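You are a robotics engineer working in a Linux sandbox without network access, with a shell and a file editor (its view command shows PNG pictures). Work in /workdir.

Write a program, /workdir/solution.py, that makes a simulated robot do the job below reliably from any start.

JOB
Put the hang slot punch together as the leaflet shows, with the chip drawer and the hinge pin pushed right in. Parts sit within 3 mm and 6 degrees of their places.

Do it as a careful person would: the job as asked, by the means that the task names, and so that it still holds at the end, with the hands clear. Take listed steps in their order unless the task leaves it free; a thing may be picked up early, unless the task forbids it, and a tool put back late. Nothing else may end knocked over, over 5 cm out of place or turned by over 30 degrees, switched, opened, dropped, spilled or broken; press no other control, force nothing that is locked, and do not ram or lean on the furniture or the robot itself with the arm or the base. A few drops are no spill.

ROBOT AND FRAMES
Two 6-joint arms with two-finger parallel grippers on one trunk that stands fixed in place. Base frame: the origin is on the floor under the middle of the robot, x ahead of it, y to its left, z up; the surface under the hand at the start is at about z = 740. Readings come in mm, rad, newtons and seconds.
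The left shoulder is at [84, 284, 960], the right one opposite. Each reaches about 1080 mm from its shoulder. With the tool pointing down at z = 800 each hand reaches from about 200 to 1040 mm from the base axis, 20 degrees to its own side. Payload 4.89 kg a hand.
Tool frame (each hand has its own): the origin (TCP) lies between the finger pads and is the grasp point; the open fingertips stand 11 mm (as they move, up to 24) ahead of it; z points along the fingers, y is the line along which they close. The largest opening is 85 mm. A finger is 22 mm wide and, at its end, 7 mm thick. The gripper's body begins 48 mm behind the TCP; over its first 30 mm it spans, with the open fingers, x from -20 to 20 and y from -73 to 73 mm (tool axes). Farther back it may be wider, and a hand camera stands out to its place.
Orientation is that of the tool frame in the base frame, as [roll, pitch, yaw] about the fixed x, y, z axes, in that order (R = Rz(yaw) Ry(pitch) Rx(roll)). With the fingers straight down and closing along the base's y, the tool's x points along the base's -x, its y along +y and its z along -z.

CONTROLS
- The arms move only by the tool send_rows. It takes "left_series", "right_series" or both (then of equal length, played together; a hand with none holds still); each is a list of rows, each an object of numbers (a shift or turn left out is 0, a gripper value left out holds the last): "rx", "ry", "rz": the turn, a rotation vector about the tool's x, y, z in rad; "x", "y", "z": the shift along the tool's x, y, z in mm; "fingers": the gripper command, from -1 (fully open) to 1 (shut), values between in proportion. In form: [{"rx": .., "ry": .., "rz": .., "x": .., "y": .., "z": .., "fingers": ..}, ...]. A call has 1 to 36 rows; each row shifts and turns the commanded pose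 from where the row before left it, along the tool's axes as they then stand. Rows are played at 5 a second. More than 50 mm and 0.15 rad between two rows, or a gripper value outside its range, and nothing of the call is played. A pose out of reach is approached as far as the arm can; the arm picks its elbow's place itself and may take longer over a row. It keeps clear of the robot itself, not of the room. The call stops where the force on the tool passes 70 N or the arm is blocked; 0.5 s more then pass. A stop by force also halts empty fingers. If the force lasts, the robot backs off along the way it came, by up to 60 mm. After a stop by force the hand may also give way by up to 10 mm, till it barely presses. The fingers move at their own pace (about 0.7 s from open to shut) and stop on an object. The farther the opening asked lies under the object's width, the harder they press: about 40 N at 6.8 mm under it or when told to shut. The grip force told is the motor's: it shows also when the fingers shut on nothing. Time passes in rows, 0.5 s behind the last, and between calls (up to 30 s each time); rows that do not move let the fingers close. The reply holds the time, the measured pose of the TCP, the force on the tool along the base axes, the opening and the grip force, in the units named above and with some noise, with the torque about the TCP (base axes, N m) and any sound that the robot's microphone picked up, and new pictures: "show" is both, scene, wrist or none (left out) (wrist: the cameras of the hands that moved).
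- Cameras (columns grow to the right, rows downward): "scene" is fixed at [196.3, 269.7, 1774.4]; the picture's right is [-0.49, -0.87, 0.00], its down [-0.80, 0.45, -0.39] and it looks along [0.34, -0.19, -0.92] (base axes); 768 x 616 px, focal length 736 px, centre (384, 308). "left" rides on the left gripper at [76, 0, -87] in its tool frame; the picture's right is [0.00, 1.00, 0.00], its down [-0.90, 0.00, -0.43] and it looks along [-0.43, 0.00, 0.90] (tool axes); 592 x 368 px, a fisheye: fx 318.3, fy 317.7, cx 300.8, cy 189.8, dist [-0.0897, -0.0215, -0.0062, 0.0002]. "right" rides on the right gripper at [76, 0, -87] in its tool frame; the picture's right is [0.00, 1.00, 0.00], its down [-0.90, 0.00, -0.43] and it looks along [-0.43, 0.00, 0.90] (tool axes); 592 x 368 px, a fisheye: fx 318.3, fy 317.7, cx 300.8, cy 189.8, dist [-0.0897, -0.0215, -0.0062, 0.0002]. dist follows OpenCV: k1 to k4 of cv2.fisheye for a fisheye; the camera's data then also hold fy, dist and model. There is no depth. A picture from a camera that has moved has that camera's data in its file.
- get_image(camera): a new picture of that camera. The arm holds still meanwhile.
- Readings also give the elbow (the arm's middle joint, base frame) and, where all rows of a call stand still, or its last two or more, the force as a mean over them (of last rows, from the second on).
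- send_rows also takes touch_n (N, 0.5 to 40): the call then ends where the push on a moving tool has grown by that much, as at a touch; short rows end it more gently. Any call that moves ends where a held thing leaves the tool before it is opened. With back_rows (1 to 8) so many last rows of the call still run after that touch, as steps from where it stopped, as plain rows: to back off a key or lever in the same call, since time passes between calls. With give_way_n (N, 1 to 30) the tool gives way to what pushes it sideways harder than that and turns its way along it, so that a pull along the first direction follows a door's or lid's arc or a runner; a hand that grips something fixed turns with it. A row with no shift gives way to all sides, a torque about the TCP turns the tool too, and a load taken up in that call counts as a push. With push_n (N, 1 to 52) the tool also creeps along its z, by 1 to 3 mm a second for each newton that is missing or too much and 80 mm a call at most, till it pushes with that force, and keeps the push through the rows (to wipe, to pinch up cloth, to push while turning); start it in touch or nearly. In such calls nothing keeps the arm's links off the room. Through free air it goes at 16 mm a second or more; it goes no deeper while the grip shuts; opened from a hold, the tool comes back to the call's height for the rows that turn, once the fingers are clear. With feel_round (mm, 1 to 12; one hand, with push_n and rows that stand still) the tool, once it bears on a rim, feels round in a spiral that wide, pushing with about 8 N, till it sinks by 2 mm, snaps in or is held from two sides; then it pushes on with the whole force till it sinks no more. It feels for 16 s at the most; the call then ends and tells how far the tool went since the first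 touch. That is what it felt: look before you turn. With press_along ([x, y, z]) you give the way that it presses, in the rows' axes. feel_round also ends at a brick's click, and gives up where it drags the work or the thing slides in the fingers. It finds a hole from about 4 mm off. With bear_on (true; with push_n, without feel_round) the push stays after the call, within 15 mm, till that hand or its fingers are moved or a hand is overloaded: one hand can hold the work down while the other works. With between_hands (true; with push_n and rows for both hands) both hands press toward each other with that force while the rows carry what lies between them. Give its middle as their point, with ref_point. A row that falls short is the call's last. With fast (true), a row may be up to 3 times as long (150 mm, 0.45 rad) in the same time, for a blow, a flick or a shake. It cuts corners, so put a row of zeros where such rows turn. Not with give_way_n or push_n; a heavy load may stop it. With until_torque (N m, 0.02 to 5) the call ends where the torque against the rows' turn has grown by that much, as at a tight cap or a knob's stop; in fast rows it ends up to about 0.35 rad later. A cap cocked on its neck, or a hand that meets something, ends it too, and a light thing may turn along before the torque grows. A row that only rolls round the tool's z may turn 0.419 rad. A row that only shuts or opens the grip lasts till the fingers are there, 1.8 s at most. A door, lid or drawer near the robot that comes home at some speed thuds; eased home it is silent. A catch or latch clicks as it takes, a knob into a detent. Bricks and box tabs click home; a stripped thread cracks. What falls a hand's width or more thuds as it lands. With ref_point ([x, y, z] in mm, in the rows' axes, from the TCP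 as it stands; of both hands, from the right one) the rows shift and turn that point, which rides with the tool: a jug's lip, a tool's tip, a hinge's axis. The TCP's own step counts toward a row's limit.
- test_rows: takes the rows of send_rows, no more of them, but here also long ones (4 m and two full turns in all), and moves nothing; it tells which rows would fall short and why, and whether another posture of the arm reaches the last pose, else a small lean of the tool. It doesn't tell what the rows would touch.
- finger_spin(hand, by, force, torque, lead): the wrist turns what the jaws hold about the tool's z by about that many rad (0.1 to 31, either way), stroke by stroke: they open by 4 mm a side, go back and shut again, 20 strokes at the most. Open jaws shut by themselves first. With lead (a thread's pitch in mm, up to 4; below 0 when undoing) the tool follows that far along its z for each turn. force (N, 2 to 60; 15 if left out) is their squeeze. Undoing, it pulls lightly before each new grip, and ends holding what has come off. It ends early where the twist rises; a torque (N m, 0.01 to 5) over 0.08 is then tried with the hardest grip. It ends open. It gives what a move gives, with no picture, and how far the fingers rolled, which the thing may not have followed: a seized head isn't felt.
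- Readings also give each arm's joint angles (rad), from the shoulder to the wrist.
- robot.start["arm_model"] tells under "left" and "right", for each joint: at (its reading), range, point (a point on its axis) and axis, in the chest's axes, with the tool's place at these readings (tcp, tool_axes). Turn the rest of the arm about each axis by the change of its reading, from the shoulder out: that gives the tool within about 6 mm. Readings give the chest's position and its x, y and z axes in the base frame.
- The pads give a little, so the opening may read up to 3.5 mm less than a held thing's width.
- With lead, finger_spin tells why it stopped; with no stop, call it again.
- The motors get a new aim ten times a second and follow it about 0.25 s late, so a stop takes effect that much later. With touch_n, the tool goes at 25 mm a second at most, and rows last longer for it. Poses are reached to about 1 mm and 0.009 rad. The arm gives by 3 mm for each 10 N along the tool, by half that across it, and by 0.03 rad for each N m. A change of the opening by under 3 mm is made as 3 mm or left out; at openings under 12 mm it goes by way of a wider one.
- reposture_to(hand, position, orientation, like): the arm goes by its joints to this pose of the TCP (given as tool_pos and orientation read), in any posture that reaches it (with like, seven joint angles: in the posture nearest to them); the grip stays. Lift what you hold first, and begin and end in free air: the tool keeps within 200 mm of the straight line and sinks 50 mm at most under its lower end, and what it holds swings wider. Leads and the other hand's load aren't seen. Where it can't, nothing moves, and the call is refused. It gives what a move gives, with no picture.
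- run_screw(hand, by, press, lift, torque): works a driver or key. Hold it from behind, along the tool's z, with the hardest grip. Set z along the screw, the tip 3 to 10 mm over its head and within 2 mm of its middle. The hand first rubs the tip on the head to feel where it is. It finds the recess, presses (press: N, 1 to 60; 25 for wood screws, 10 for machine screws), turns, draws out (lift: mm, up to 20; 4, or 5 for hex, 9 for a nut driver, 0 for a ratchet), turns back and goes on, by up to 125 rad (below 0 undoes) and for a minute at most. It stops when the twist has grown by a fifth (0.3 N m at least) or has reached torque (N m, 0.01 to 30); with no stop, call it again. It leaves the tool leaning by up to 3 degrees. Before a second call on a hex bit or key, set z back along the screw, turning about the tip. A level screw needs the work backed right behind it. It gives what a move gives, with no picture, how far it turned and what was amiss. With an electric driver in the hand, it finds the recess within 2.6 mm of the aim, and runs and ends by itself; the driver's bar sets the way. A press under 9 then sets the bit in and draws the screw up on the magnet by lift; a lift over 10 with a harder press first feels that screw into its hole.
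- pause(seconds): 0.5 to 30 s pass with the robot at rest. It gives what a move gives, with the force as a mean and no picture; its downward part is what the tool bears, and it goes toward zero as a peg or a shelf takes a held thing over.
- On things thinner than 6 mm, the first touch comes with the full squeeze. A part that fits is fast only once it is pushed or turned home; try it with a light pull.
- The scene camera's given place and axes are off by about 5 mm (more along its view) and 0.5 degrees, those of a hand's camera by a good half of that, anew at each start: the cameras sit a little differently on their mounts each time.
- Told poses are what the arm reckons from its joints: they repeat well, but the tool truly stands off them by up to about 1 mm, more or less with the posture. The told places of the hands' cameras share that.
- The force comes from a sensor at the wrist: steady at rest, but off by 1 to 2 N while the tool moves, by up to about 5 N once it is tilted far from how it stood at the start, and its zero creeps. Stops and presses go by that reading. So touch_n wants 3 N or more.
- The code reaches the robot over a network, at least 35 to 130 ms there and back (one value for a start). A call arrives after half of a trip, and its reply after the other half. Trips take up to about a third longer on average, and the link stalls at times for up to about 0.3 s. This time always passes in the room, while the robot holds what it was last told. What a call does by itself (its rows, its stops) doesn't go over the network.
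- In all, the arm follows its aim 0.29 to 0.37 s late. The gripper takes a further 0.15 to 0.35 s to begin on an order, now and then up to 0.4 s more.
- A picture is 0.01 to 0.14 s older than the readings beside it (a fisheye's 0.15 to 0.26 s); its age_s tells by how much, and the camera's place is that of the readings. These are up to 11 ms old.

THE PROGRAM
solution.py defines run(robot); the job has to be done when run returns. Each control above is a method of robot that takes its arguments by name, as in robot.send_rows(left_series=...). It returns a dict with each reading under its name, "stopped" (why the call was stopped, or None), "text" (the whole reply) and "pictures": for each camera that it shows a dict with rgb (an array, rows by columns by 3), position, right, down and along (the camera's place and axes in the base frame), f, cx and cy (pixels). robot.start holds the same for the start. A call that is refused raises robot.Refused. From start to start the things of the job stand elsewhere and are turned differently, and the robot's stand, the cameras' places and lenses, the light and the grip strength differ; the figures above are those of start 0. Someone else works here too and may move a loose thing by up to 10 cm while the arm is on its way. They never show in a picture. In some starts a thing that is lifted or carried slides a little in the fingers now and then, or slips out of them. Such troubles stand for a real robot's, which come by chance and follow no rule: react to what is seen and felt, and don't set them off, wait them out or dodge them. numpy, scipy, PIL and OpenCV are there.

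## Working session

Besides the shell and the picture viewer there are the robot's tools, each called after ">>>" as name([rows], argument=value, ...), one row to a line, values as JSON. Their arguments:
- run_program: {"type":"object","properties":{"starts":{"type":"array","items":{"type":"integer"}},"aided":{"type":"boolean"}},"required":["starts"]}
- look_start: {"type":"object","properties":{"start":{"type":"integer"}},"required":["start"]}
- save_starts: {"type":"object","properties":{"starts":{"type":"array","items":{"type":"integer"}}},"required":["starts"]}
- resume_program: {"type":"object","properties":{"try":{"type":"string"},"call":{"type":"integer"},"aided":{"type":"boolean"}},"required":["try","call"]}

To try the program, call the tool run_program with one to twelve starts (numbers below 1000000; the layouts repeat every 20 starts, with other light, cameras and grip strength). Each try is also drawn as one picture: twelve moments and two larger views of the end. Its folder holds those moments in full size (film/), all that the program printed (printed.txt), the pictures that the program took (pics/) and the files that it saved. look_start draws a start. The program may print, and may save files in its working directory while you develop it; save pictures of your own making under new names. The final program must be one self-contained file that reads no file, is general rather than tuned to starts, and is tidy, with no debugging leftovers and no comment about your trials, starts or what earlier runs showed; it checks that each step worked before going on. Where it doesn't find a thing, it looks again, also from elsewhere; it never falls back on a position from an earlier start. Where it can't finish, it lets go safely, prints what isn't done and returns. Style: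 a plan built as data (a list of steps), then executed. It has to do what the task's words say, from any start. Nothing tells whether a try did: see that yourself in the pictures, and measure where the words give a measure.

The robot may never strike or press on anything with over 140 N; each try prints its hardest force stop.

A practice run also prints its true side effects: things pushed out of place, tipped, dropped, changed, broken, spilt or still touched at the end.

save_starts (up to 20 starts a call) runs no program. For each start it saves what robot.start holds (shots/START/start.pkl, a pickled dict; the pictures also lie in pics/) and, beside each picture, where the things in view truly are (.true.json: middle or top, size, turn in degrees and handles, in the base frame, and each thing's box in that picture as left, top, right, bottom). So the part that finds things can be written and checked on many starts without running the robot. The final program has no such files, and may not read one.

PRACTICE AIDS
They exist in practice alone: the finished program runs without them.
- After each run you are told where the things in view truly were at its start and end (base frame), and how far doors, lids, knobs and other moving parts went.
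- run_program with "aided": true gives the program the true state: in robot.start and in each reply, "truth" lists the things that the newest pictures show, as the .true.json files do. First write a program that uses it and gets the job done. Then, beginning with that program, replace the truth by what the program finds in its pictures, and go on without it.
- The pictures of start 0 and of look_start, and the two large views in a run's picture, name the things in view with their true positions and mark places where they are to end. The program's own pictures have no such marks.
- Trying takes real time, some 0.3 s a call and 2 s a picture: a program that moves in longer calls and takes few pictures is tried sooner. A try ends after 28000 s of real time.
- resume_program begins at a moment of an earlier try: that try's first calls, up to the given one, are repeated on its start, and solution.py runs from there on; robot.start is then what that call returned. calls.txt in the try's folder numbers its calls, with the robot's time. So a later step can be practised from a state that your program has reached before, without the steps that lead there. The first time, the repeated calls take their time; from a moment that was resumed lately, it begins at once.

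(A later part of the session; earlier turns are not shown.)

```bash
cd /workdir && cat src/p6*.py src/p7*.py
```

```text
# --------------------------------------------------------------------------------- the bench

TABLE_HEIGHT = 740.0
TRAVEL_HEIGHT = 84.0    # above the mat: clear of the finished punch
GOOD_FIT = 0.4


class Bench:
    """The two arms, what is known of the things on the table, and the ways to move and look among them."""

    def __init__(self, robot, parts):
        self.robot, self.readings = robot, dict(robot.start)
        self.left, self.right = self.arms = [Arm(robot, self.readings, name) for name in ('left', 'right')]
        self.body, self.parts = Part(BODY), parts
        self.mat = Frame(None, shape=mat_shape())
        self.room = Frame(np.eye(4), parent=self.mat, shape=room_shape())
        self.floor, self.body_known = TABLE_HEIGHT + MAT_THICKNESS, False

    def known(self, but=None):
        return [t for t in (self.body, self.mat, *self.parts) if t.T is not None and t is not but]

    def loose(self, but=None):
        return [part for part in self.parts if part.T is not None and not part.fitted and part is not but]

    def other(self, arm):
        return self.right if arm is self.left else self.left

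    def nearer(self, spot):
        return self.left if spot[1] > self.body.centre[1] else self.right

    def clearance(self, tool, opening, things):
        skin = apply(tool, gripper_shape(round(opening)).skin)
        return min(thing.distances(skin).min() for thing in things)

    def travel(self, arm, target, load=None, opening=None):
        """Up, across above everything on the mat and away from the leaflet, and down to the target."""
        points = gripper_shape(0 if load is None else round(arm.opening)).skin
        if load is not None:
            points = np.vstack([points, apply(load.parent.T @ load.T, load.shape.corners)])
        hang = max(-(points @ T[2, :3]).min() for T in [arm.aim, *glide(arm.aim, target, 100)])
        height = self.floor + TRAVEL_HEIGHT + hang
        start, end = (shift(max(0, height - T[2, 3]) * Z) @ T for T in (arm.aim, target))
        if start[2, 3] > end[2, 3] + 100:
            end = shift((start[2, 3] - end[2, 3]) * Z) @ end
        via = []
        if angle(start[:3, 0], end[:3, 0]) > 30:
            via = [shift(min(0, self.mat.T[0, 3] + 60 - T[0, 3]) * X) @ T for T in (start, end)]
        if load is None:
            arm.go(start, *via, end, target, pace=45, opening=opening)
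        else:
            arm.go(start, *via, end, shift(min(25, end[2, 3] - target[2, 3]) * Z) @ target, pace=28)
            arm.go(target, pace=5, touch_n=10)

    def park(self, arm):
        spot = (430, self.mat.T[1, 3] + arm.side * 350, self.floor + 300)
        if norm(arm.aim[:3, 3] - spot) > 5:
            self.travel(arm, shift(spot) @ DOWN)

    def free_spot(self, arm, part):
        """The most open place on the arm's end of the mat."""
        spots = lattice(apply(self.mat.T, (0, arm.side * 250, 0)), (100, 80), 10).reshape(-1, 3)
        room = np.min([thing.distances(spots + 3 * Z) for thing in self.known(but=part)], 0)
        return spots[np.minimum(room, (MAT_HALF - abs(apply(inv(self.mat.T), spots)[:, :2])).min(1)).argmax()]

    def picture(self, arm, shake=ARM_SLACK):
        view = View(self.robot.get_image(camera=arm.name)['pictures'][arm.name], arm.mount,
                    [a.gripper for a in self.arms])
        view.shake.slack = shake
        return view

    def face(self, arm, target, yaw, lean, distance, past=()):
        """Points the hand camera at the target, from as near the asked pose as is free and sees past these things."""
        ways = []
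        for more, share, veer in itertools.product((0, 30, 60, 100, 150), (1, 0.6, 0), (0, 20, -20, 45, -45, 90, -90)):
            R = turn(Z, yaw + veer) @ DOWN @ turn(Y, lean * share)
            tool = placed(R, apply(CAMERA_IN_TOOL, (distance + more) * Z), target)
            hidden = any(thing.hides([target], (tool @ CAMERA_IN_TOOL)[:3, 3], -7)[0] for thing in past)
            ways.append((more + 150 * (1 - share) + 1.5 * abs(veer) + 200 * hidden, tool))
        for _, tool in sorted(ways, key=lambda way: way[0]):
            if (self.clearance(tool, WIDEST, [self.room, self.body]) > 15 and arm.reaches(tool, self.room)
                    and self.clearance(tool, WIDEST, [self.other(arm).gripper]) > 35):
                if apart(tool, arm.aim, 100) > 8:
                    self.travel(arm, tool, opening=WIDEST)
                return
        raise Trouble(f'the {arm.name} camera cannot get a view')

    def look(self, arm, *where, past=()):
        self.face(arm, *where, past)
        return self.picture(arm)

    def level_body(self, T):
        self.body.put(placed(turn(Z, heading(T)), (0, 0, 0), (*T[:2, 3], self.floor)), BODY_SLACK)

    def track_body(self, views):
        """Follows the body, which stands loose, in new views."""
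        self.level_body(self.body.T)
        if refit(self.body, self.body, (14, 14, 0, 0, 0, 0.14), views, self.known()) < 0.85 * GOOD_FIT:
            self.level_body(self.body.prior)
            self.body_known = False
            raise Trouble('the body is not where it was')

    def calibrate(self, arm):
        """Finds how the hand camera sits on its mount, from four views of the body."""
        body, views, guess = self.body, [], self.body.T
        for yaw, lean in ((0, 0), (0, 28), (-85 * arm.side, -18), (60 * arm.side, 5)):
            self.face(arm, apply(guess, body.shape.centre), yaw, lean, 190)
            view = self.picture(arm, shake=None)
            body.put(guess, (10, 10, 10, 0.05, 0.05, 0.2))
            refit(body, body, (12, 12, 6, 0, 0, 0.05), [view], self.known())
            view.shake.T, view.shake.slack = inv(view.world) @ guess @ inv(body.T) @ view.world, ARM_SLACK
            views.append(view)
        arm.mount.slack = (2.5, 2.5, 3.5, 0.005, 0.005, 0.005)
        self.level_body(guess)
        fit([body], views, (3,) + FINE, self.known())
        arm.mount.slack = None
        print('mount', arm.name, to_twist(arm.mount.T).round(4), 'body', to_twist(body.T).round(3), body.scores.round(2))  # debug
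        if body.scores.min() < GOOD_FIT:
            arm.mount.T = arm.mount.prior
            raise Trouble(f'the {arm.name} camera does not make out the body')
        self.level_body(body.T)


# ------------------------------------------------------------------------------ finding parts

CELL = 2.0              # of the maps in which parts stand out from mat and table
ROUGH_SLACK = (20, 20, 0.7, 0.04, 0.04, 0.3)
WIRE_SPARKLE = 0.03     # bare wire sparkles at least this much
SURE_FIT = 0.5          # a close look that scores this much has found the part
HEAD_START = 0.17       # for a part in the body, which hides much of it
CLOSE_YAWS = ((-50, 50), (-75, 15), (-15, 75))
SWEEPS = (              # wide views of each half of the table: x and y on the mat, the hand's yaw and lean
    ((-90, 30, 0, 15), (0, 60, 90, 15), (0, 230, 90, 15), (0, 400, 90, 15)),
    ((-60, 90, 0, 15), (80, 110, 0, 5), (80, 350, 0, 5), (-70, 370, 0, 15)))


class Search:
    """Looks for one part in given views, among the things that are known."""

    def __init__(self, bench, part, views):
        self.bench, self.part, self.views = bench, part, views
        self.known = bench.known(but=part)
        self.fixed = [bench.room] + [thing for thing in self.known if thing not in bench.loose()]

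    @cached_property
    def novelties(self):
        return [view.novelty(self.known) for view in self.views]

    def proposals(self, spot, spread):
        """Poses near the spot: on the mat or the table, or on what stands there."""
        bench, shape, floors = self.bench, self.part.shape, set()
        for thing in (bench.room, *self.known):
            for corners in (apply(thing.world, solid) for solid in thing.shape.solids):
                if norm(spot[:2] - spot[:2].clip(corners.min(0)[:2], corners.max(0)[:2])) < 0.7 * shape.radius:
                    floors.add(round(corners[:, 2].max()))
        deep_on_mat = (abs(apply(inv(bench.mat.T), spot)[:2]) < MAT_HALF - 0.5 * shape.radius).all()
        floors = [z for z in floors if bench.floor - (3 if deep_on_mat else 9) < z < bench.floor + TRAVEL_HEIGHT]
        guesses = [guess for z in floors for guess in
                   propose(shape, self.part.stances, self.views, self.novelties, np.r_[spot[:2], z], spread)]
        return [replace(guess, score=guess.score * self.plausible(guess.T, 4))
                for guess in sorted(guesses, key=lambda g: -g.score)[:90]]

    def plausible(self, T, tolerance):
        """1 if the part rests on something at pose T; less the more it floats, or sinks into something."""
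        shape = self.part.shape
        points = apply(T, np.vstack([shape.points[::3], shape.corners]))
        floats = min(thing.distances(points).min() for thing in (self.bench.room, *self.known))
        sinks = max(max(-thing.distances(points).min(), (shape.cores - thing.distances(apply(T, shape.middles))).max())
                    for thing in self.fixed)
        return max(0.3, 1 - 0.12 * max(0, floats - tolerance, sinks - tolerance))

    @cached_property
    def sparkles(self):
        return [view.sparkle(self.known) for view in self.views]

    def rating(self):
        """How well all the views bear out the part where a fit has just left it."""
        part = self.part
        score = (part.score + part.scores.min()) / 2
        if part.kind.sparkle:
            least = min(cv2.mean(sparkle, cv2.erode(view.silhouette([part]), np.ones((2, 2), np.uint8)))[0]
                        for view, sparkle in zip(self.views, self.sparkles))
            score *= min(1, least / part.kind.sparkle)
        return score

    def fitted(self, guess, slack, scatter=0):
        """The guess after a fit, which leaves the part at that pose. With `scatter`, poses round it are tried too."""
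        part, slack = self.part, np.minimum(self.part.kind.slack, slack)
        for view in self.views:
            view.shake.T = view.shake.prior
        part.lay(guess.T, slack)
        if scatter:
            spans = np.minimum(slack, scatter * np.array([*[0.3 * part.shape.radius] * 2, 9, 0.15, 0.15, 0.1]))
            refit(part, part.parent, spans, self.views, self.known)
        else:
            fit([part], self.views, (7, 5) + FINE if part.shape.radius > 20 else FINE, self.known)
        return Guess(self.rating() * self.plausible(part.world, 2) - 0.03 * guess.unusual, part.world, guess.unusual)

    def best_of(self, guesses, slack, rounds):
        """Fits the guesses, searches round the best few in rounds (how many, how widely), and keeps the very best."""
        guesses = [self.fitted(guess, slack) for guess in guesses]
        for keep, scatter in rounds:
            guesses += [self.fitted(guess, slack, scatter)
                        for guess in best_guesses(guesses, keep) if guess.score > 0.5 * GOOD_FIT]
        return self.fitted(best_guesses(guesses, 1)[0], slack)

    def near(self, spot, spread, hints=()):
        """Leaves the part at the pose near the spot that fits best."""
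        count = len(self.part.stances)
        guesses = best_guesses(self.proposals(spot, spread), 4 + count) + [Guess(0, T) for T in hints]
        return self.best_of(guesses, np.inf, ((2 + count // 3, 1), (3, 0.35)))

    def on_track(self, places):
        """Leaves the part where it fits best at these places of its way into the body."""
        part, body, guesses = self.part, self.bench.body, []
        frames = free_frames([body], self.views)
        fresh = [frame.T for frame in frames]
        for T, play in places:
            for frame, was in zip(frames, fresh):
                frame.T = was
            part.put(T, play, body)
            score = fit([part, body], self.views, (5,) + FINE, self.known)
            guesses.append((score - 0.06 * (T is not part.track[0][0]), part.T, [frame.T for frame in frames]))
        score, T, poses = max(guesses, key=lambda guess: guess[0])
        print('  track', part.name, np.round([g[0] for g in guesses], 2), to_twist(inv(part.track[0][0]) @ T).round(3))  # debug
        for frame, best in zip(frames, poses):
            frame.T = best
        part.put(T, None, body)
        return Guess(score, part.world)


class Survey:
    """Wide views of the table, in which the parts that are not known stand out."""

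    def __init__(self, bench, views):
        self.bench, self.views, self.known = bench, views, bench.known()
        self.grid = lattice(apply(bench.mat.T, (0, 0, 0)), (188, 590), CELL)

    @cached_property
    def charts(self):
        beyond = (abs(apply(inv(self.bench.mat.T), self.grid)[..., :2]) - MAT_HALF).max(-1)
        return [Chart(view, self.grid, (beyond < -4, beyond > 7), self.known) for view in self.views]

    def guesses(self, part):
        """Poses that the part may have, the best first. Places where it was looked for in vain count less."""
        found = self.patches(part) if part.kind.tint else self.glints(part)
        for guess in found:
            guess.score *= 0.7 ** sum(norm((apply(guess.T, part.shape.centre) - spot)[:2]) < 12 for spot in part.not_at)
        return best_guesses(found, 5)

    def glints(self, part):
        """Where something sparkles from every side."""
        total, count = 0, 0
        for view in self.views:
            pixels = view.project(self.grid + part.shape.centre)
            seen = view.inside(pixels, 0.8) & (view.sample(view.covered(self.known), pixels) == 0)
            total += seen * np.log(view.sample(blur(view.sparkle(self.known), 2), pixels).clip(1e-4))
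            count += seen
        sparkle = (count > 0) * np.exp(total / np.maximum(count, 1))
        return [Guess(GOOD_FIT * sparkle[place] / WIRE_SPARKLE, shift(self.grid[place]))
                for place in peaks(sparkle, 8, WIRE_SPARKLE / 2, part.shape.radius)]

    def patches(self, part):
        """Where something of the part's size and tint stands out, with the part fitted to it."""
        kind, radius, grid, found = part.kind, part.shape.radius, self.grid, []
        seen = sum(chart.seen for chart in self.charts)
        share = sum(chart.odd * np.exp(-((chart.tint - kind.tint) ** 2).sum(2) / 0.07 ** 2)
                    * (chart.busy if kind.slight else 1) for chart in self.charts) / np.maximum(seen, 1)
        sigma, spread = (2.2, radius + 2) if kind.slight else (radius / CELL / 2.3, 10 + 0.35 * radius)
        blobs = blobness(np.float32(share), sigma)
        for place in peaks(blobs, 8 if kind.slight else 4, 0.2 * blobs.max() + 0.002, 2.5 * sigma):
            spot = grid[place]
            views = sorted(self.views, key=lambda view: angle(spot - view.world[:3, 3], view.world[:3, 2]))
            search = Search(self.bench, part, [view for view in views if view.shows(spot)][:2] or views[:1])
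            guesses = best_guesses(search.proposals(spot, spread), 5)
            guess = search.best_of(guesses, ROUGH_SLACK, () if kind.slight else ((2, 1),))
            inner = np.vstack([(solid + 2 * solid.mean(0)) / 3 for solid in part.shape.solids])
            i, j = np.round((apply(guess.T, inner) - grid[0, 0])[:, :2] / CELL).astype(int).T
            under = j.clip(0, len(grid) - 1), i.clip(0, len(grid[0]) - 1)
            cover = share[under].sum() / max(1, (seen[under] > 0).sum())
            print('      ', part.name, spot.round(), round(float(blobs[place]), 3), apply(guess.T, part.shape.centre).round(), round(guess.score, 2), 'cover', round(float(cover), 2))  # debug
            found.append(replace(guess, score=guess.score * min(1, 0.5 + 1.5 * cover)))
        part.put(None)
        return found


class Finder:
    """Takes the cameras round to find things: roughly in wide views, then exactly in close ones."""

    def __init__(self, bench):
        self.bench = bench

    # ---- mat and body

    @staticmethod
    def overview(picture, height):
        """The scene camera's picture laid out on a level grid of 4 mm: the grid, and the logs of its colours."""
        view, grid = View(picture, Frame(LEVEL)), lattice((500, 50, height), (400, 700), 4)
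        pixels = view.project(grid)
        return grid, *np.moveaxis(np.log(view.sample(view.soft, pixels).clip(0) + 8), -1, 0) * view.inside(pixels)

    def place_mat(self, picture):
        """Places the mat roughly: it is a cool oblong on the warm table."""
        grid, red, _, blue = self.overview(picture, self.bench.floor)
        usual_warmth = np.percentile((red - blue)[red > 0], (15, 85))
        warmth = np.float32((red > 0) * ((red - blue).clip(*usual_warmth) - usual_warmth.mean()))
        size = np.int32(MAT_HALF / 2) + 1
        inner, outer = (cv2.boxFilter(warmth, -1, tuple(s.tolist()), normalize=False) for s in (size, size + 10))
        contrast = (outer - inner) / ((size + 10).prod() - size.prod()) - inner / size.prod()
        margin = np.s_[size[1] // 2:-size[1] // 2, size[0] // 2:-size[0] // 2]
        self.bench.mat.T = shift(grid[margin][peaks(contrast[margin], 1, -np.inf, 1)[0]])

    def scene(self):
        """A picture from above, with both arms drawn back."""
        for arm in self.bench.arms:
            self.bench.park(arm)
        return self.bench.robot.get_image(camera='scene')['pictures']['scene']

    def find_body(self):
        """Looks for the body from above, where it is the green thing on the mat, and then more closely."""
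        bench, body = self.bench, self.bench.body
        grid, red, green, blue = self.overview(self.scene(), bench.floor + 30)
        on_mat = (abs(grid - bench.mat.T[:3, 3])[..., :2] < MAT_HALF).all(-1)
        greenness = np.minimum(*(green - other - np.median((green - other)[on_mat]) for other in (red, blue)))
        spot = grid[peaks(blur(np.float32(on_mat * greenness.clip(0, 0.25) ** 2), 8), 1, -1, 1)[0]] - 30 * Z
        for arm, yaw in ((bench.left, 0), (bench.right, 45), (bench.left, -45)):
            bench.level_body(shift(spot))
            bench.park(bench.other(arm))
            view = bench.look(arm, spot, yaw, 10, 290)
            guesses = propose(body.shape, body.stances, [view], [view.novelty(())], spot, 80)
            body.slack = (20, 20, 8, 0.02, 0.02, 0.3)
            score = best_fit(body, body, [guess.T for guess in best_guesses(guesses, 6)], [view], ROUGH)
            bench.level_body(body.T)
            print('body', spot, to_twist(body.T).round(3), round(score, 2))  # debug
            if score > GOOD_FIT:
                bench.body_known = True
                return
        raise Trouble('the body is not to be seen')

    def fit_mat(self, views):
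        """Fits the mat where it is thought to be, or else round the body, which stands on it."""
        bench, mat = self.bench, self.bench.mat
        was, mat.slack = mat.T, (20, 20, 0.3, 0.001, 0.001, 0.02)
        for mat.prior, span in ((was, 30), (shift(bench.body.T[:3, 3]), 60)):
            refit(mat, mat, (span, span, 0, 0, 0, 0.01), views, bench.known())
            print('mat', to_twist(mat.T).round(3), mat.scores.round(2), round(mat.score, 2))  # debug
            if mat.score > 0.75 * GOOD_FIT:
                return
        mat.T = was
        raise Trouble('the mat is not to be made out')

    # ---- loose parts

    def survey(self, sweep):
        """Looks over the whole table and finds the loose parts anew; gives the views."""
        bench, views = self.bench, []
        for arm in bench.arms[::-1]:
            bench.park(bench.other(arm))
            views += [bench.look(arm, apply(bench.mat.T, (x, arm.side * y, 0)), -arm.side * yaw, lean, 310)
                      for x, y, yaw, lean in sweep]
        self.fit_mat(views)
        self.assign([part for part in bench.parts if not part.fitted], views)
        return views

    def assign(self, parts, views):
        """Gives each part the place that suits it best, the large parts first and the clearest first."""
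        for part in parts:
            part.put(None)
        for kinds in ((DRAWER, DIE, GUIDE, HEAD, LEVER), (PIN,), (SPRING,)):
            survey, group = Survey(self.bench, views), [part for part in parts if part.kind in kinds]
            guesses = {kind: survey.guesses(part) for kind, part in {part.kind: part for part in group}.items()}
            pairs = [(guess, part) for part in group for guess in guesses[part.kind]]
            for guess, part in sorted(pairs, key=lambda pair: -pair[0].score):
                print('   ', part.name, apply(guess.T, part.shape.centre).round(), round(guess.score, 2), 'taken' if self.taken(part, guess.T) else '') if guess.score > 0.3 else 0  # debug
                if part.T is None and guess.score > 0.75 * GOOD_FIT and not self.taken(part, guess.T):
                    part.lay(guess.T)

    def taken(self, part, T):
        """Whether another loose part lies where this one would at pose T."""
        return any(other.distances(apply(T, part.shape.middles)).min() < 3 for other in self.bench.loose(but=part)
                   if part.kind.slight or not other.kind.slight)

    def likely(self, part, views):
        """Where the part seems to be in wide views: scores and spots, the best first."""
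        part.put(None)
        guesses = Survey(self.bench, views).guesses(part)
        print('   likely', [(apply(g.T, part.shape.centre).round().tolist(), round(float(g.score), 2)) for g in guesses])  # debug
        return [(guess.score, apply(guess.T, part.shape.centre)) for guess in guesses
                if guess.score > 0.5 * GOOD_FIT and not self.taken(part, guess.T)]

    def spots(self, part):
        """Where to look for the part: where it was, round about there, and then wherever it seems to be."""
        bench = self.bench
        if part.T is not None:
            part.last_seen = part.centre
            yield part.last_seen
        if part.last_seen is not None:
            spot = np.r_[part.last_seen[:2], bench.floor]
            arm = bench.nearer(spot)
            bench.park(bench.other(arm))
            likely = self.likely(part, [bench.look(arm, spot, yaw, 10, 310) for yaw in (45, -45)])[:3]
            yield from (place for score, place in likely if score > GOOD_FIT)
            if bench.body.distances([spot + 10 * Z])[0] < 50:
                yield apply(bench.body.T @ part.track[0][0], part.shape.centre)
            yield from (place for score, place in likely[:2] if score < GOOD_FIT)
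        part.stances = part.kind.stances
        for sweep in SWEEPS[::-1]:
            yield from (place for _, place in self.likely(part, self.survey(sweep))[:3])
            yield from apply(bench.body.T, [(-32, 0, 25), (45, 0, 55), (5, 35, 25), (5, -35, 25)])

    def locate(self, part, arm=None):
        """Finds the part's exact pose; gives the arm that looked and its views."""
        bench = self.bench
        for count, spot in enumerate(self.spots(part)):
            looker = arm or bench.nearer(spot)
            bench.park(bench.other(looker))
            views = [bench.look(looker, spot, yaw, -5, 180, past=[bench.body])
                     for yaw in CLOSE_YAWS[part.looks % len(CLOSE_YAWS)]]
            part.looks += 1
            score = self.best_pose(part, views, spot)
            print('found', part.name, part.centre.round(1), part.world[2, :3].round(3), round(heading(part.world)), part.scores.round(2), round(score, 2))  # debug
            if score > max(GOOD_FIT, SURE_FIT - 0.015 * count) and not self.taken(part, part.world):
                self.check_neighbours(part, views)
                return looker, views
            part.put(None)
            part.not_at.append(spot)
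        raise Trouble(f'the {part.name} is not to be seen')

    def best_pose(self, part, views, spot):
        """Leaves the part at the pose near the spot that fits best, and gives its score."""
        body, search = self.bench.body, Search(self.bench, part, views)
        places = [(T, play) for T, play in part.track if norm(apply(body.T @ T, part.shape.centre) - spot) < 45]
        entered = Guess(-1, LEVEL)
        if places:
            part.put(None)
            self.bench.track_body(views)
            entered = search.on_track(places)
        free = search.near(spot, 22)
        if entered.score + HEAD_START > free.score:
            part.lay(entered.T, (1, 1, 1, 0.01, 0.01, 0.01))
        return max(entered.score + HEAD_START, free.score)

    def check_neighbours(self, part, views):
        """Makes sure of the loose parts that lie where the fingers may want to go."""
        shakes = [view.shake.T for view in views]
        for other in self.bench.loose(but=part):
            was, spot = other.world, other.centre
            if part.distances(apply(was, other.shape.points)).min() < 35 and all(view.shows(spot) for view in views):
                score = Search(self.bench, other, views).near(spot, 12, [was]).score
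                print('   neighbour', other.name, spot.round(1), other.centre.round(1), round(score, 2))  # debug
                if score < 0.7 * GOOD_FIT:
                    other.lose(spot)
                elif score < 1.2 * GOOD_FIT or self.taken(other, other.world):
                    other.lay(was)
        for view, shake in zip(views, shakes):
            view.shake.T = shake
```

```bash
cd /workdir && cat src/p8*.py
```

```text
# ------------------------------------------------------------------------------ handling parts

HOVER = 42.0            # how far short of a part the open fingers wait
STEEPEST = 58           # the most that a hand leans from straight down


class Handling:
    """Picks one part up, and sets it down at a free place in the stance in which it is best picked up."""

    def __init__(self, bench, finder, part):
        self.bench, self.finder, self.part = bench, finder, part
        self.arm, self.grasp, self.closed, self.failed = None, None, False, []

    @property
    def holding(self):
        return self.closed and abs(self.arm.opening - self.grasp.hold.width + 1) < 3.5

    @property
    def in_hand(self):
        return self.part.parent.T @ self.part.T

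    def tilt_cost(self, hold, tool):
        """The cost of a grip for setting the part down: how far the hand would have to lean."""
        lean = angle(tool[:3, 2], -self.part.kind.stances[0].pose[2, :3])
        return hold.cost / 3 + lean / 6 + 2 * max(0, lean - 45)

    def choose_grasp(self, arm, grip_cost, suits=lambda grasp: True):
        """The cheapest grasp that the arm reaches, that has room for the fingers and that suits; or None."""
        bench, part, kind = self.bench, self.part, self.part.kind
        options, lying = [], part.world @ np.array(kind.twins)
        for hold, tool in kind.grips:
            picks, cost = lying @ tool, grip_cost(hold, tool)
            leans, rolls = np.degrees(np.arccos(-picks[:, 2, 2].clip(-1, 1))), np.degrees(np.arcsin(picks[:, 2, 1].clip(-1, 1)))
            costs = cost + (leans ** 2 + rolls ** 2) / 90 + 3 * (1 + picks[:, 0, 0])
            options += [(costs[i], picks[i], tool, hold)
                        for i in np.flatnonzero((leans < STEEPEST) & (abs(rolls) < 35) & (cost < np.inf))]
        near = [thing for thing in bench.known(but=part) if thing.distances([part.centre])[0] < 220] + [bench.mat]
        best, least = None, np.inf
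        for cost, pick, tool, hold in sorted(options, key=lambda option: option[0]):
            if cost >= least:
                break
            cost += sum(80 / (1 + (apart(pick, other, 25) / 8) ** 2) for other in self.failed)
            if cost >= least or not all(arm.reaches(pick @ shift(-back * Z), bench.room) for back in (0, HOVER)):
                continue
            for aside in (0, -4, 4, -8, 8):
                for shy in np.arange(0, 4.3, 0.6):
                    move = shift((aside, 0, -shy))
                    if bench.clearance(pick @ move, hold.width, [bench.room, *near]) > 0.9:
                        break
                else:
                    continue
                for gap in (7, 4):
                    grasp = Grasp(arm, pick @ move, inv(tool @ move), hold, hold.width + 2 * gap)
                    total = cost + 3 * abs(aside) + 6 * shy + 60 * (shy > max(0, hold.depth - 0.5)) + 4 * (7 - gap)
                    if total < least:
                        room = min(bench.clearance(grasp.pick @ shift(-back * Z), grasp.opening, near)
                                   for back in (0, 14, 28, HOVER))
                        total += 8 * max(0, 8 - room)
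                        if (room > 0.7 and total < least and bench.clearance(grasp.pick, hold.width + 3, [part]) > 0.3
                                and suits(grasp)):
                            best, least = grasp, total
        print('   grasp cost', round(least, 1))  # debug
        return best

    def take(self, grasp, views):
        """Goes to the part, looks once more, and grips it."""
        bench, part, arm, before = self.bench, self.part, grasp.arm, self.part.world
        self.arm = arm
        self.failed.append(grasp.pick)
        bench.park(bench.other(arm))
        bench.travel(arm, grasp.pick @ shift(-HOVER * Z), opening=grasp.opening)
        fit([part], views + [bench.picture(arm, shake=None)], (5,) + FINE, bench.known())
        pick = part.world @ inv(before) @ grasp.pick
        print('pick', arm.name, pick[:3, 3].round(1), np.round(lean_and_yaw(pick)[0], 2), round(lean_and_yaw(pick)[1]), grasp.hold.point, grasp.opening, 'moved', (pick - grasp.pick)[:3, 3].round(1), part.scores.round(2))  # debug
        if part.scores.min() < 0.75 * GOOD_FIT:
            raise Trouble(f'the {part.name} has moved')
        self.grasp = grasp
        if arm.move(pick @ shift(-6 * Z), pace=5, touch_n=8) and arm.move(pick, pace=2, touch_n=8):
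            arm.settle(pick, (0, 0, 0))
        elif norm((arm.tool - pick)[:3, 3]) < 2.5:
            arm.go(shift(0.5 * Z) @ arm.aim)
        else:
            raise Trouble(f'the fingers met something by the {part.name}')
        miss = to_twist(inv(arm.tool) @ pick) * (1, 0, 1, 0, 1, 0)
        arm.grip(0)
        print('grip', arm.opening, arm.readings[arm.name + '_grip_force'], arm.force, miss.round(3))  # debug
        if abs(arm.opening - grasp.hold.width + 1) > 3.5:
            raise Trouble(f'the fingers missed the {part.name}')
        self.closed = True
        self.failed.pop()
        contact = shift(apply(grasp.in_hand, grasp.hold.point))
        part.put(inv(contact) @ grasp.in_hand, None, Frame(from_twist(miss) @ contact, part.kind.slip, arm.hand))

    def let_go(self):
        """Opens the fingers and draws them back."""
        arm, opening = self.arm, self.grasp.opening
        if arm.opening < opening - 2:
            arm.grip(min(opening, arm.opening + 11) if self.holding else opening)
        self.grasp, self.closed = None, False
        arm.go(arm.aim @ shift(-HOVER * Z), pace=12)

    def set_down(self):
        bench, arm, part, in_hand = self.bench, self.arm, self.part, self.in_hand
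        spot, up, options = bench.free_spot(arm, part), in_hand[:3, :3] @ part.kind.stances[0].pose[2, :3], []
        points = np.vstack([apply(in_hand, part.shape.corners), gripper_shape(round(arm.opening)).skin])
        for yaw, axis, lean in itertools.product(range(-180, 180, 30), (X, Y), range(-54, 55, 3)):
            R = turn(Z, yaw) @ DOWN @ turn(axis, lean)
            tool = placed(R, apply(in_hand, part.shape.centre), spot)
            tool[2, 3] += spot[2] - apply(tool, points)[:, 2].min()
            drop = apply(tool @ in_hand, part.shape.corners)[:, 2].min() - spot[2]
            options.append((angle(R[:3, :3] @ up, Z) + 4 * drop + abs(yaw) / 60, tool))
        bench.park(bench.other(arm))
        for _, tool in sorted(options, key=lambda option: option[0]):
            if (bench.clearance(tool, self.grasp.opening, bench.known(but=part)) > 6
                    and all(arm.reaches(tool @ shift(-back * Z), bench.room) for back in (0, HOVER))):
                print('set down', part.name, spot, round(_, 1))  # debug
                bench.travel(arm, shift(6 * Z) @ tool, part)
                arm.move(shift(-2 * Z) @ tool, pace=1, touch_n=4)
                break
        else:
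            raise Trouble(f'there is no place for the {part.name}')
        if not self.holding:
            raise Trouble(f'the {part.name} has slipped out of the fingers')
        part.lay(part.world)
        if angle(arm.tool[:3, :3] @ up, Z) > 20:
            part.lose(part.centre)
        part.stances = part.kind.stances
        self.let_go()

    def move_aside(self, looker, views):
        """Moves the part, just located, to a free place. False if the fingers cannot get at it."""
        grasp = self.choose_grasp(looker, self.tilt_cost) or self.choose_grasp(self.bench.other(looker), self.tilt_cost)
        if grasp:
            self.take(grasp, views)
            self.set_down()
        return bool(grasp)

    def recover(self):
        """Leaves the part lying free and the hand clear of it."""
        if self.grasp is None:
            return
        if self.holding:
            with suppress(Trouble):
                return self.set_down()
        if self.holding:
            with suppress(Trouble):
                self.arm.move(shift((self.bench.floor - self.arm.aim[2, 3]) * Z) @ self.arm.aim, pace=3, touch_n=5)
        if self.closed:
            self.part.lose(self.part.centre)
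        self.part.stances = self.part.kind.stances
        with suppress(Trouble):
            self.let_go()


# ------------------------------------------------------------------------------ fitting parts

FIRM_PUSH = 30.0        # N
WATCHER_SLACK = (1.5, 1.5, 1.5, 0.003, 0.003, 0.003)
LOOSE_PLAY = (5, 5, 5, 0.1, 0.1, 0.1)


class Fitting(Handling):
    """One step: a hand fetches the part and brings it to its seat while the other hand watches."""
    way = None          # in the body's frame: the direction in which the part goes in,
    camera_side = None  # the side from which the hand's own camera sees that best,
    lean = 0            # and how far the hand leans back from the body
    watch_yaw = 0

    def __init__(self, bench, finder, step, part):
        super().__init__(bench, finder, part)
        self.step, self.body, self.helping = step, bench.body, None

    @property
    def watcher(self):
        return self.bench.other(self.arm)

    def before_seat(self, gap, nudge=(0, 0, 0)):
        """The part's pose in the world when it still has `gap` to go."""
        return self.body.T @ shift(nudge - gap * self.way) @ self.step.seat

    def offset(self):
        """How the part stands to its seat: the way still to go, the shift across that way, and the turn (rad)."""
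        seat = self.before_seat(0)
        twist = to_twist(inv(seat) @ self.part.like(seat))
        return -twist[:3] @ self.way, norm(cross(twist[:3], self.way)), norm(twist[3:])

    def within(self, gap):
        """Whether the part is in line with its seat and no farther than `gap` from it."""
        along, across, turned = self.offset()
        return -3 < along < gap and across < 2.4 and turned < max(0.085, 1.7 / self.part.shape.radius)

    # ---- fetching

    def grip_cost(self, hold, tool):
        off = angle(tool[:3, 2], apply(turn(X, self.lean), -Z))
        return hold.cost + off ** 2 / 45 + 40 * (tool[:3, 0] @ self.camera_side < 0) if off < 52 else np.inf

    def finger_room(self, grasp, gap):
        bench, tool = self.bench, self.before_seat(gap) @ inv(grasp.in_hand)
        return bench.clearance(tool, grasp.hold.width + 10, [bench.room, *bench.known(but=self.part)])

    def suits(self, grasp):
        """Whether the part can go in while it is held so."""
        return (self.finger_room(grasp, self.step.enough - 0.5) > 0.3
                and grasp.arm.reaches(self.before_seat(self.step.start) @ inv(grasp.in_hand), self.bench.room))

    def move_other(self, other, points, room):
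        """Moves another part aside, if a close look shows it within `room` of these points."""
        self.helping, sighting = Handling(self.bench, self.finder, other), self.finder.locate(other)
        if other.distances(points).min() < room and not self.helping.move_aside(*sighting):
            raise Trouble(f'the {other.name} is in the way')

    def fetch(self):
        """Takes the part so that it can go in, after moving it or its neighbour if need be. False if it is in already."""
        bench, part = self.bench, self.part
        for _ in range(4):
            self.arm, views = self.finder.locate(part, self.only_arm)
            if self.within(self.step.enough if self.only_arm else 2.5):
                return False
            for arm in (self.arm,) if self.only_arm else (self.arm, self.watcher):
                grasp = self.choose_grasp(arm, self.grip_cost, self.suits)
                if grasp:
                    self.take(grasp, views)
                    return True
            if not self.move_aside(self.arm, views):
                points = apply(part.world, part.shape.points)
                gaps = {other: other.distances(points).min() for other in bench.loose(but=part)}
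                if min(gaps.values(), default=np.inf) > 30:
                    break
                self.move_other(min(gaps, key=gaps.get), points, 30)
        raise Trouble(f'the fingers cannot get at the {part.name}')

    def recover(self):
        if self.helping:
            self.helping.recover()
        super().recover()

    # ---- going in

    def two_views(self):
        """What both hands see of the body, which is followed in these views."""
        bench = self.bench
        bench.face(self.watcher, apply(self.body.T, self.step.focus),
                   heading(self.body.T) - self.watcher.side * self.watch_yaw, -28, 220)
        views = [bench.picture(self.arm, shake=None), bench.picture(self.watcher, WATCHER_SLACK)]
        bench.track_body(views)
        return views

    def measure(self):
        """Measures the held part and the body together."""
        if not self.holding:
            raise Trouble(f'the {self.part.name} has slipped out of the fingers')
        part, contact, known = self.part, self.part.parent, self.bench.known()
        views, contact.prior = self.two_views(), contact.T
        was = contact.T  # debug
        if contact.slack:
            refit(part, contact, np.multiply(contact.slack, (1.5, 0, 1.5, 0, 1, 0)), views, known)
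            fit([part, self.body], views, FINE, known)
        print('  measure', part.scores.round(2), 'slip', to_twist(inv(was) @ contact.T).round(3), 'body', self.body.scores.round(2), to_twist(self.body.T).round(3))  # debug

    def line_up(self, nudge):
        """Brings the held part in line with its seat, looking again after every large correction."""
        arm = self.arm
        for _ in range(4):
            self.measure()
            ready = self.before_seat(self.step.start, nudge)
            off = to_twist(inv(self.part.world) @ ready)
            arm.settle(ready @ inv(self.in_hand), apply(self.in_hand, self.step.lead), self.body.T[:3, :3] @ self.way)
            print('  off', off.round(3), 'left', to_twist(inv(ready) @ self.part.world).round(3))  # debug
            if norm(off * np.r_[1 - abs(self.way), 60, 60, 60]) < 3:
                return

    def advance(self, stages):
        """Moves the held part in by stages (gap, pace, force) till a touch; gives the gap that is left."""
        arm, way = self.arm, self.body.T[:3, :3] @ self.way
        for gap, pace, force in stages:
            free = arm.move(shift((self.offset()[0] - gap) * way) @ arm.aim, pace=pace, touch_n=force)
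            print('  gap', round(self.offset()[0], 1), 'force', arm.force, self.watcher.force, 'free' if free else 'STOP')  # debug
            if not free:
                break
        return self.offset()[0]

    def insert(self):
        """Lines the part up and moves it in; where it catches, it is drawn back and tried a little aside."""
        step, arm = self.step, self.arm
        if not self.within(step.start):
            self.bench.travel(arm, self.before_seat(step.start + 4, 4 * Z) @ inv(self.in_hand), self.part)
        for nudge in step.nudges:
            self.line_up(np.array(nudge))
            ready = arm.aim
            if self.go_in() < step.enough:
                self.part.put(inv(self.body.T) @ self.part.world, None, self.body)
                self.part.fitted = True
                return self.let_go()
            self.come_back(ready)
        raise Trouble(f'the {self.part.name} does not go in')

    def come_back(self, ready):
        self.arm.go(ready, pace=4)

    def inspect(self):
        """Looks at the part, let go, from two sides, and makes sure that it sits in its place."""
        part = self.part
        score = Search(self.bench, part, self.two_views()).on_track(part.track[:6]).score
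        print('  inspect', part.name, round(score, 2), part.scores.round(2), np.round(self.offset(), 3), self.body.scores.round(2), to_twist(self.body.T).round(3))  # debug
        if score + HEAD_START < SURE_FIT or not self.within(self.flush):
            part.lay(part.world)
            part.stances = part.kind.stances
            raise Trouble(f'the {part.name} does not sit in its place')

    def attempt(self):
        if not self.bench.body_known:
            self.finder.find_body()
        self.clear_way()
        if self.fetch():
            self.insert()
        elif self.within(self.flush):
            self.part.put(self.step.seat, None, self.body)
            self.part.fitted = True
            return
        self.press_home()
        self.inspect()


class LowerIn(Fitting):
    """Sets a part down on the posts or between the cheeks."""
    way, camera_side, watch_yaw, flush, only_arm = -Z, -X, 75, 2.5, None

    @staticmethod
    def play(gap):
        """How much the part may shift and tilt when it is let go `gap` before its seat."""
        return LOOSE_PLAY

    def clear_way(self):
        """From above, nothing is in the way."""

    def go_in(self):
        return self.advance([(self.step.start - 8, 1.0, self.step.touch), (-2, 2.2, 7)])

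    def press_home(self):
        """Its weight keeps it down."""


class SlideIn(Fitting):
    """Slides a part in from the right and presses it home, while the left hand backs the body."""
    way, camera_side, lean, watch_yaw, flush = Y, Y, 12, 45, 1.8

    @staticmethod
    def play(gap):
        """The deeper the part is in, the less it can shift and tilt."""
        return np.minimum(np.multiply((0.4, 4, 0.4, 0.002, 0.002, 0.002), 1 + (gap / 14) ** 2), LOOSE_PLAY)

    @property
    def only_arm(self):
        return self.bench.right

    def pusher(self, gap):
        """The right hand's pose as its shut fingers touch the end of the part, `gap` before the seat."""
        x, _, z = self.step.focus
        butt = self.step.seat[1, 3] + self.part.shape.corners[:, 1].min() - gap
        return self.body.T @ placed(turn(X, 15) @ turn(Z, 90) @ DOWN, (-FINGER_HALF_WIDTH, 0, fingertip(0)), (x, butt, z))

    def backer(self, gap):
        """The left hand's pose with its fingertips `gap` from the body's far side, in line with the push."""
        x, _, z = self.step.focus
        return self.body.T @ placed(turn(X, -22) @ turn(Z, -90) @ DOWN, (-FINGER_HALF_WIDTH, 0, fingertip(10)),
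                                    (x, BODY_SIDE + gap, max(z, 15)))

    def suits(self, grasp):
        backer, tool = Frame(self.backer(0), shape=gripper_shape(10)), self.before_seat(7) @ inv(grasp.in_hand)
        return super().suits(grasp) and all(
            self.bench.clearance(tool @ shift(-back * Z), grasp.opening, [backer]) > 12 for back in (0, HOVER))

    def clear_way(self):
        """Moves other parts out of the lane in which the part and the fingers will go."""
        bench, gaps = self.bench, np.arange(0, self.step.start + 10, 8)
        lane = np.vstack([apply(self.before_seat(gap), self.part.shape.points[::2]) for gap in gaps]
                         + [apply(self.pusher(gap - 10), gripper_shape(34).skin) for gap in gaps]
                         + [apply(self.backer(gap), gripper_shape(10).skin) for gap in (0, 15)])
        for other in bench.loose(but=self.part):
            print('   lane', other.name, other.distances(lane).min().round()) if other.T is not None and other.distances(lane).min() < 30 else 0  # debug
            if other.T is not None and other.distances(lane).min() < 14:
                self.move_other(other, lane, 8)

    def back_body(self):
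        if apart(self.watcher.aim, self.backer(0.7), 50) > 6:
            self.bench.travel(self.watcher, self.backer(12), opening=10)
            self.watcher.move(self.backer(0.7), pace=2.5, touch_n=6)

    def unback_body(self):
        self.watcher.go(shift(15 * self.body.T[:3, 1]) @ self.watcher.aim, pace=5)

    def go_in(self):
        step = self.step
        short = next((gap for gap in np.arange(7, step.enough, 2) if self.finger_room(self.grasp, gap) > 2), step.enough - 2)
        self.back_body()
        return self.advance([(step.start - 9, 3, step.touch), (step.start - 17, 1.0, step.touch), (short, 2.2, 16)])

    def come_back(self, ready):
        super().come_back(ready)
        self.unback_body()

    def press_home(self):
        """Pushes the part's end with the shut fingers."""
        bench, arm, gap = self.bench, self.arm, max(0, self.offset()[0])
        arm.go(shift(-(gap + 18) * self.body.T[:3, 1]) @ arm.aim)
        self.back_body()
        bench.travel(arm, self.pusher(gap + 16), opening=0)
        arm.move(self.pusher(gap + 4), pace=4, touch_n=15)
        arm.move(self.pusher(-24), pace=1.2, touch_n=FIRM_PUSH)
        print('  push', ((arm.tool - self.pusher(0))[:3, 3] @ self.body.T[:3, 1]).round(1), arm.force, self.watcher.force, self.watcher.tool[:3, 3], arm.readings['stopped'])  # debug
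        arm.go(self.pusher(gap + 16), pace=5)
        self.unback_body()
        self.part.put(self.step.seat, None, self.body)
        self.part.fitted = True

    def inspect(self):
        self.bench.face(self.arm, apply(self.body.T, self.step.focus), heading(self.body.T) + 40, -5, 200)
        super().inspect()
```

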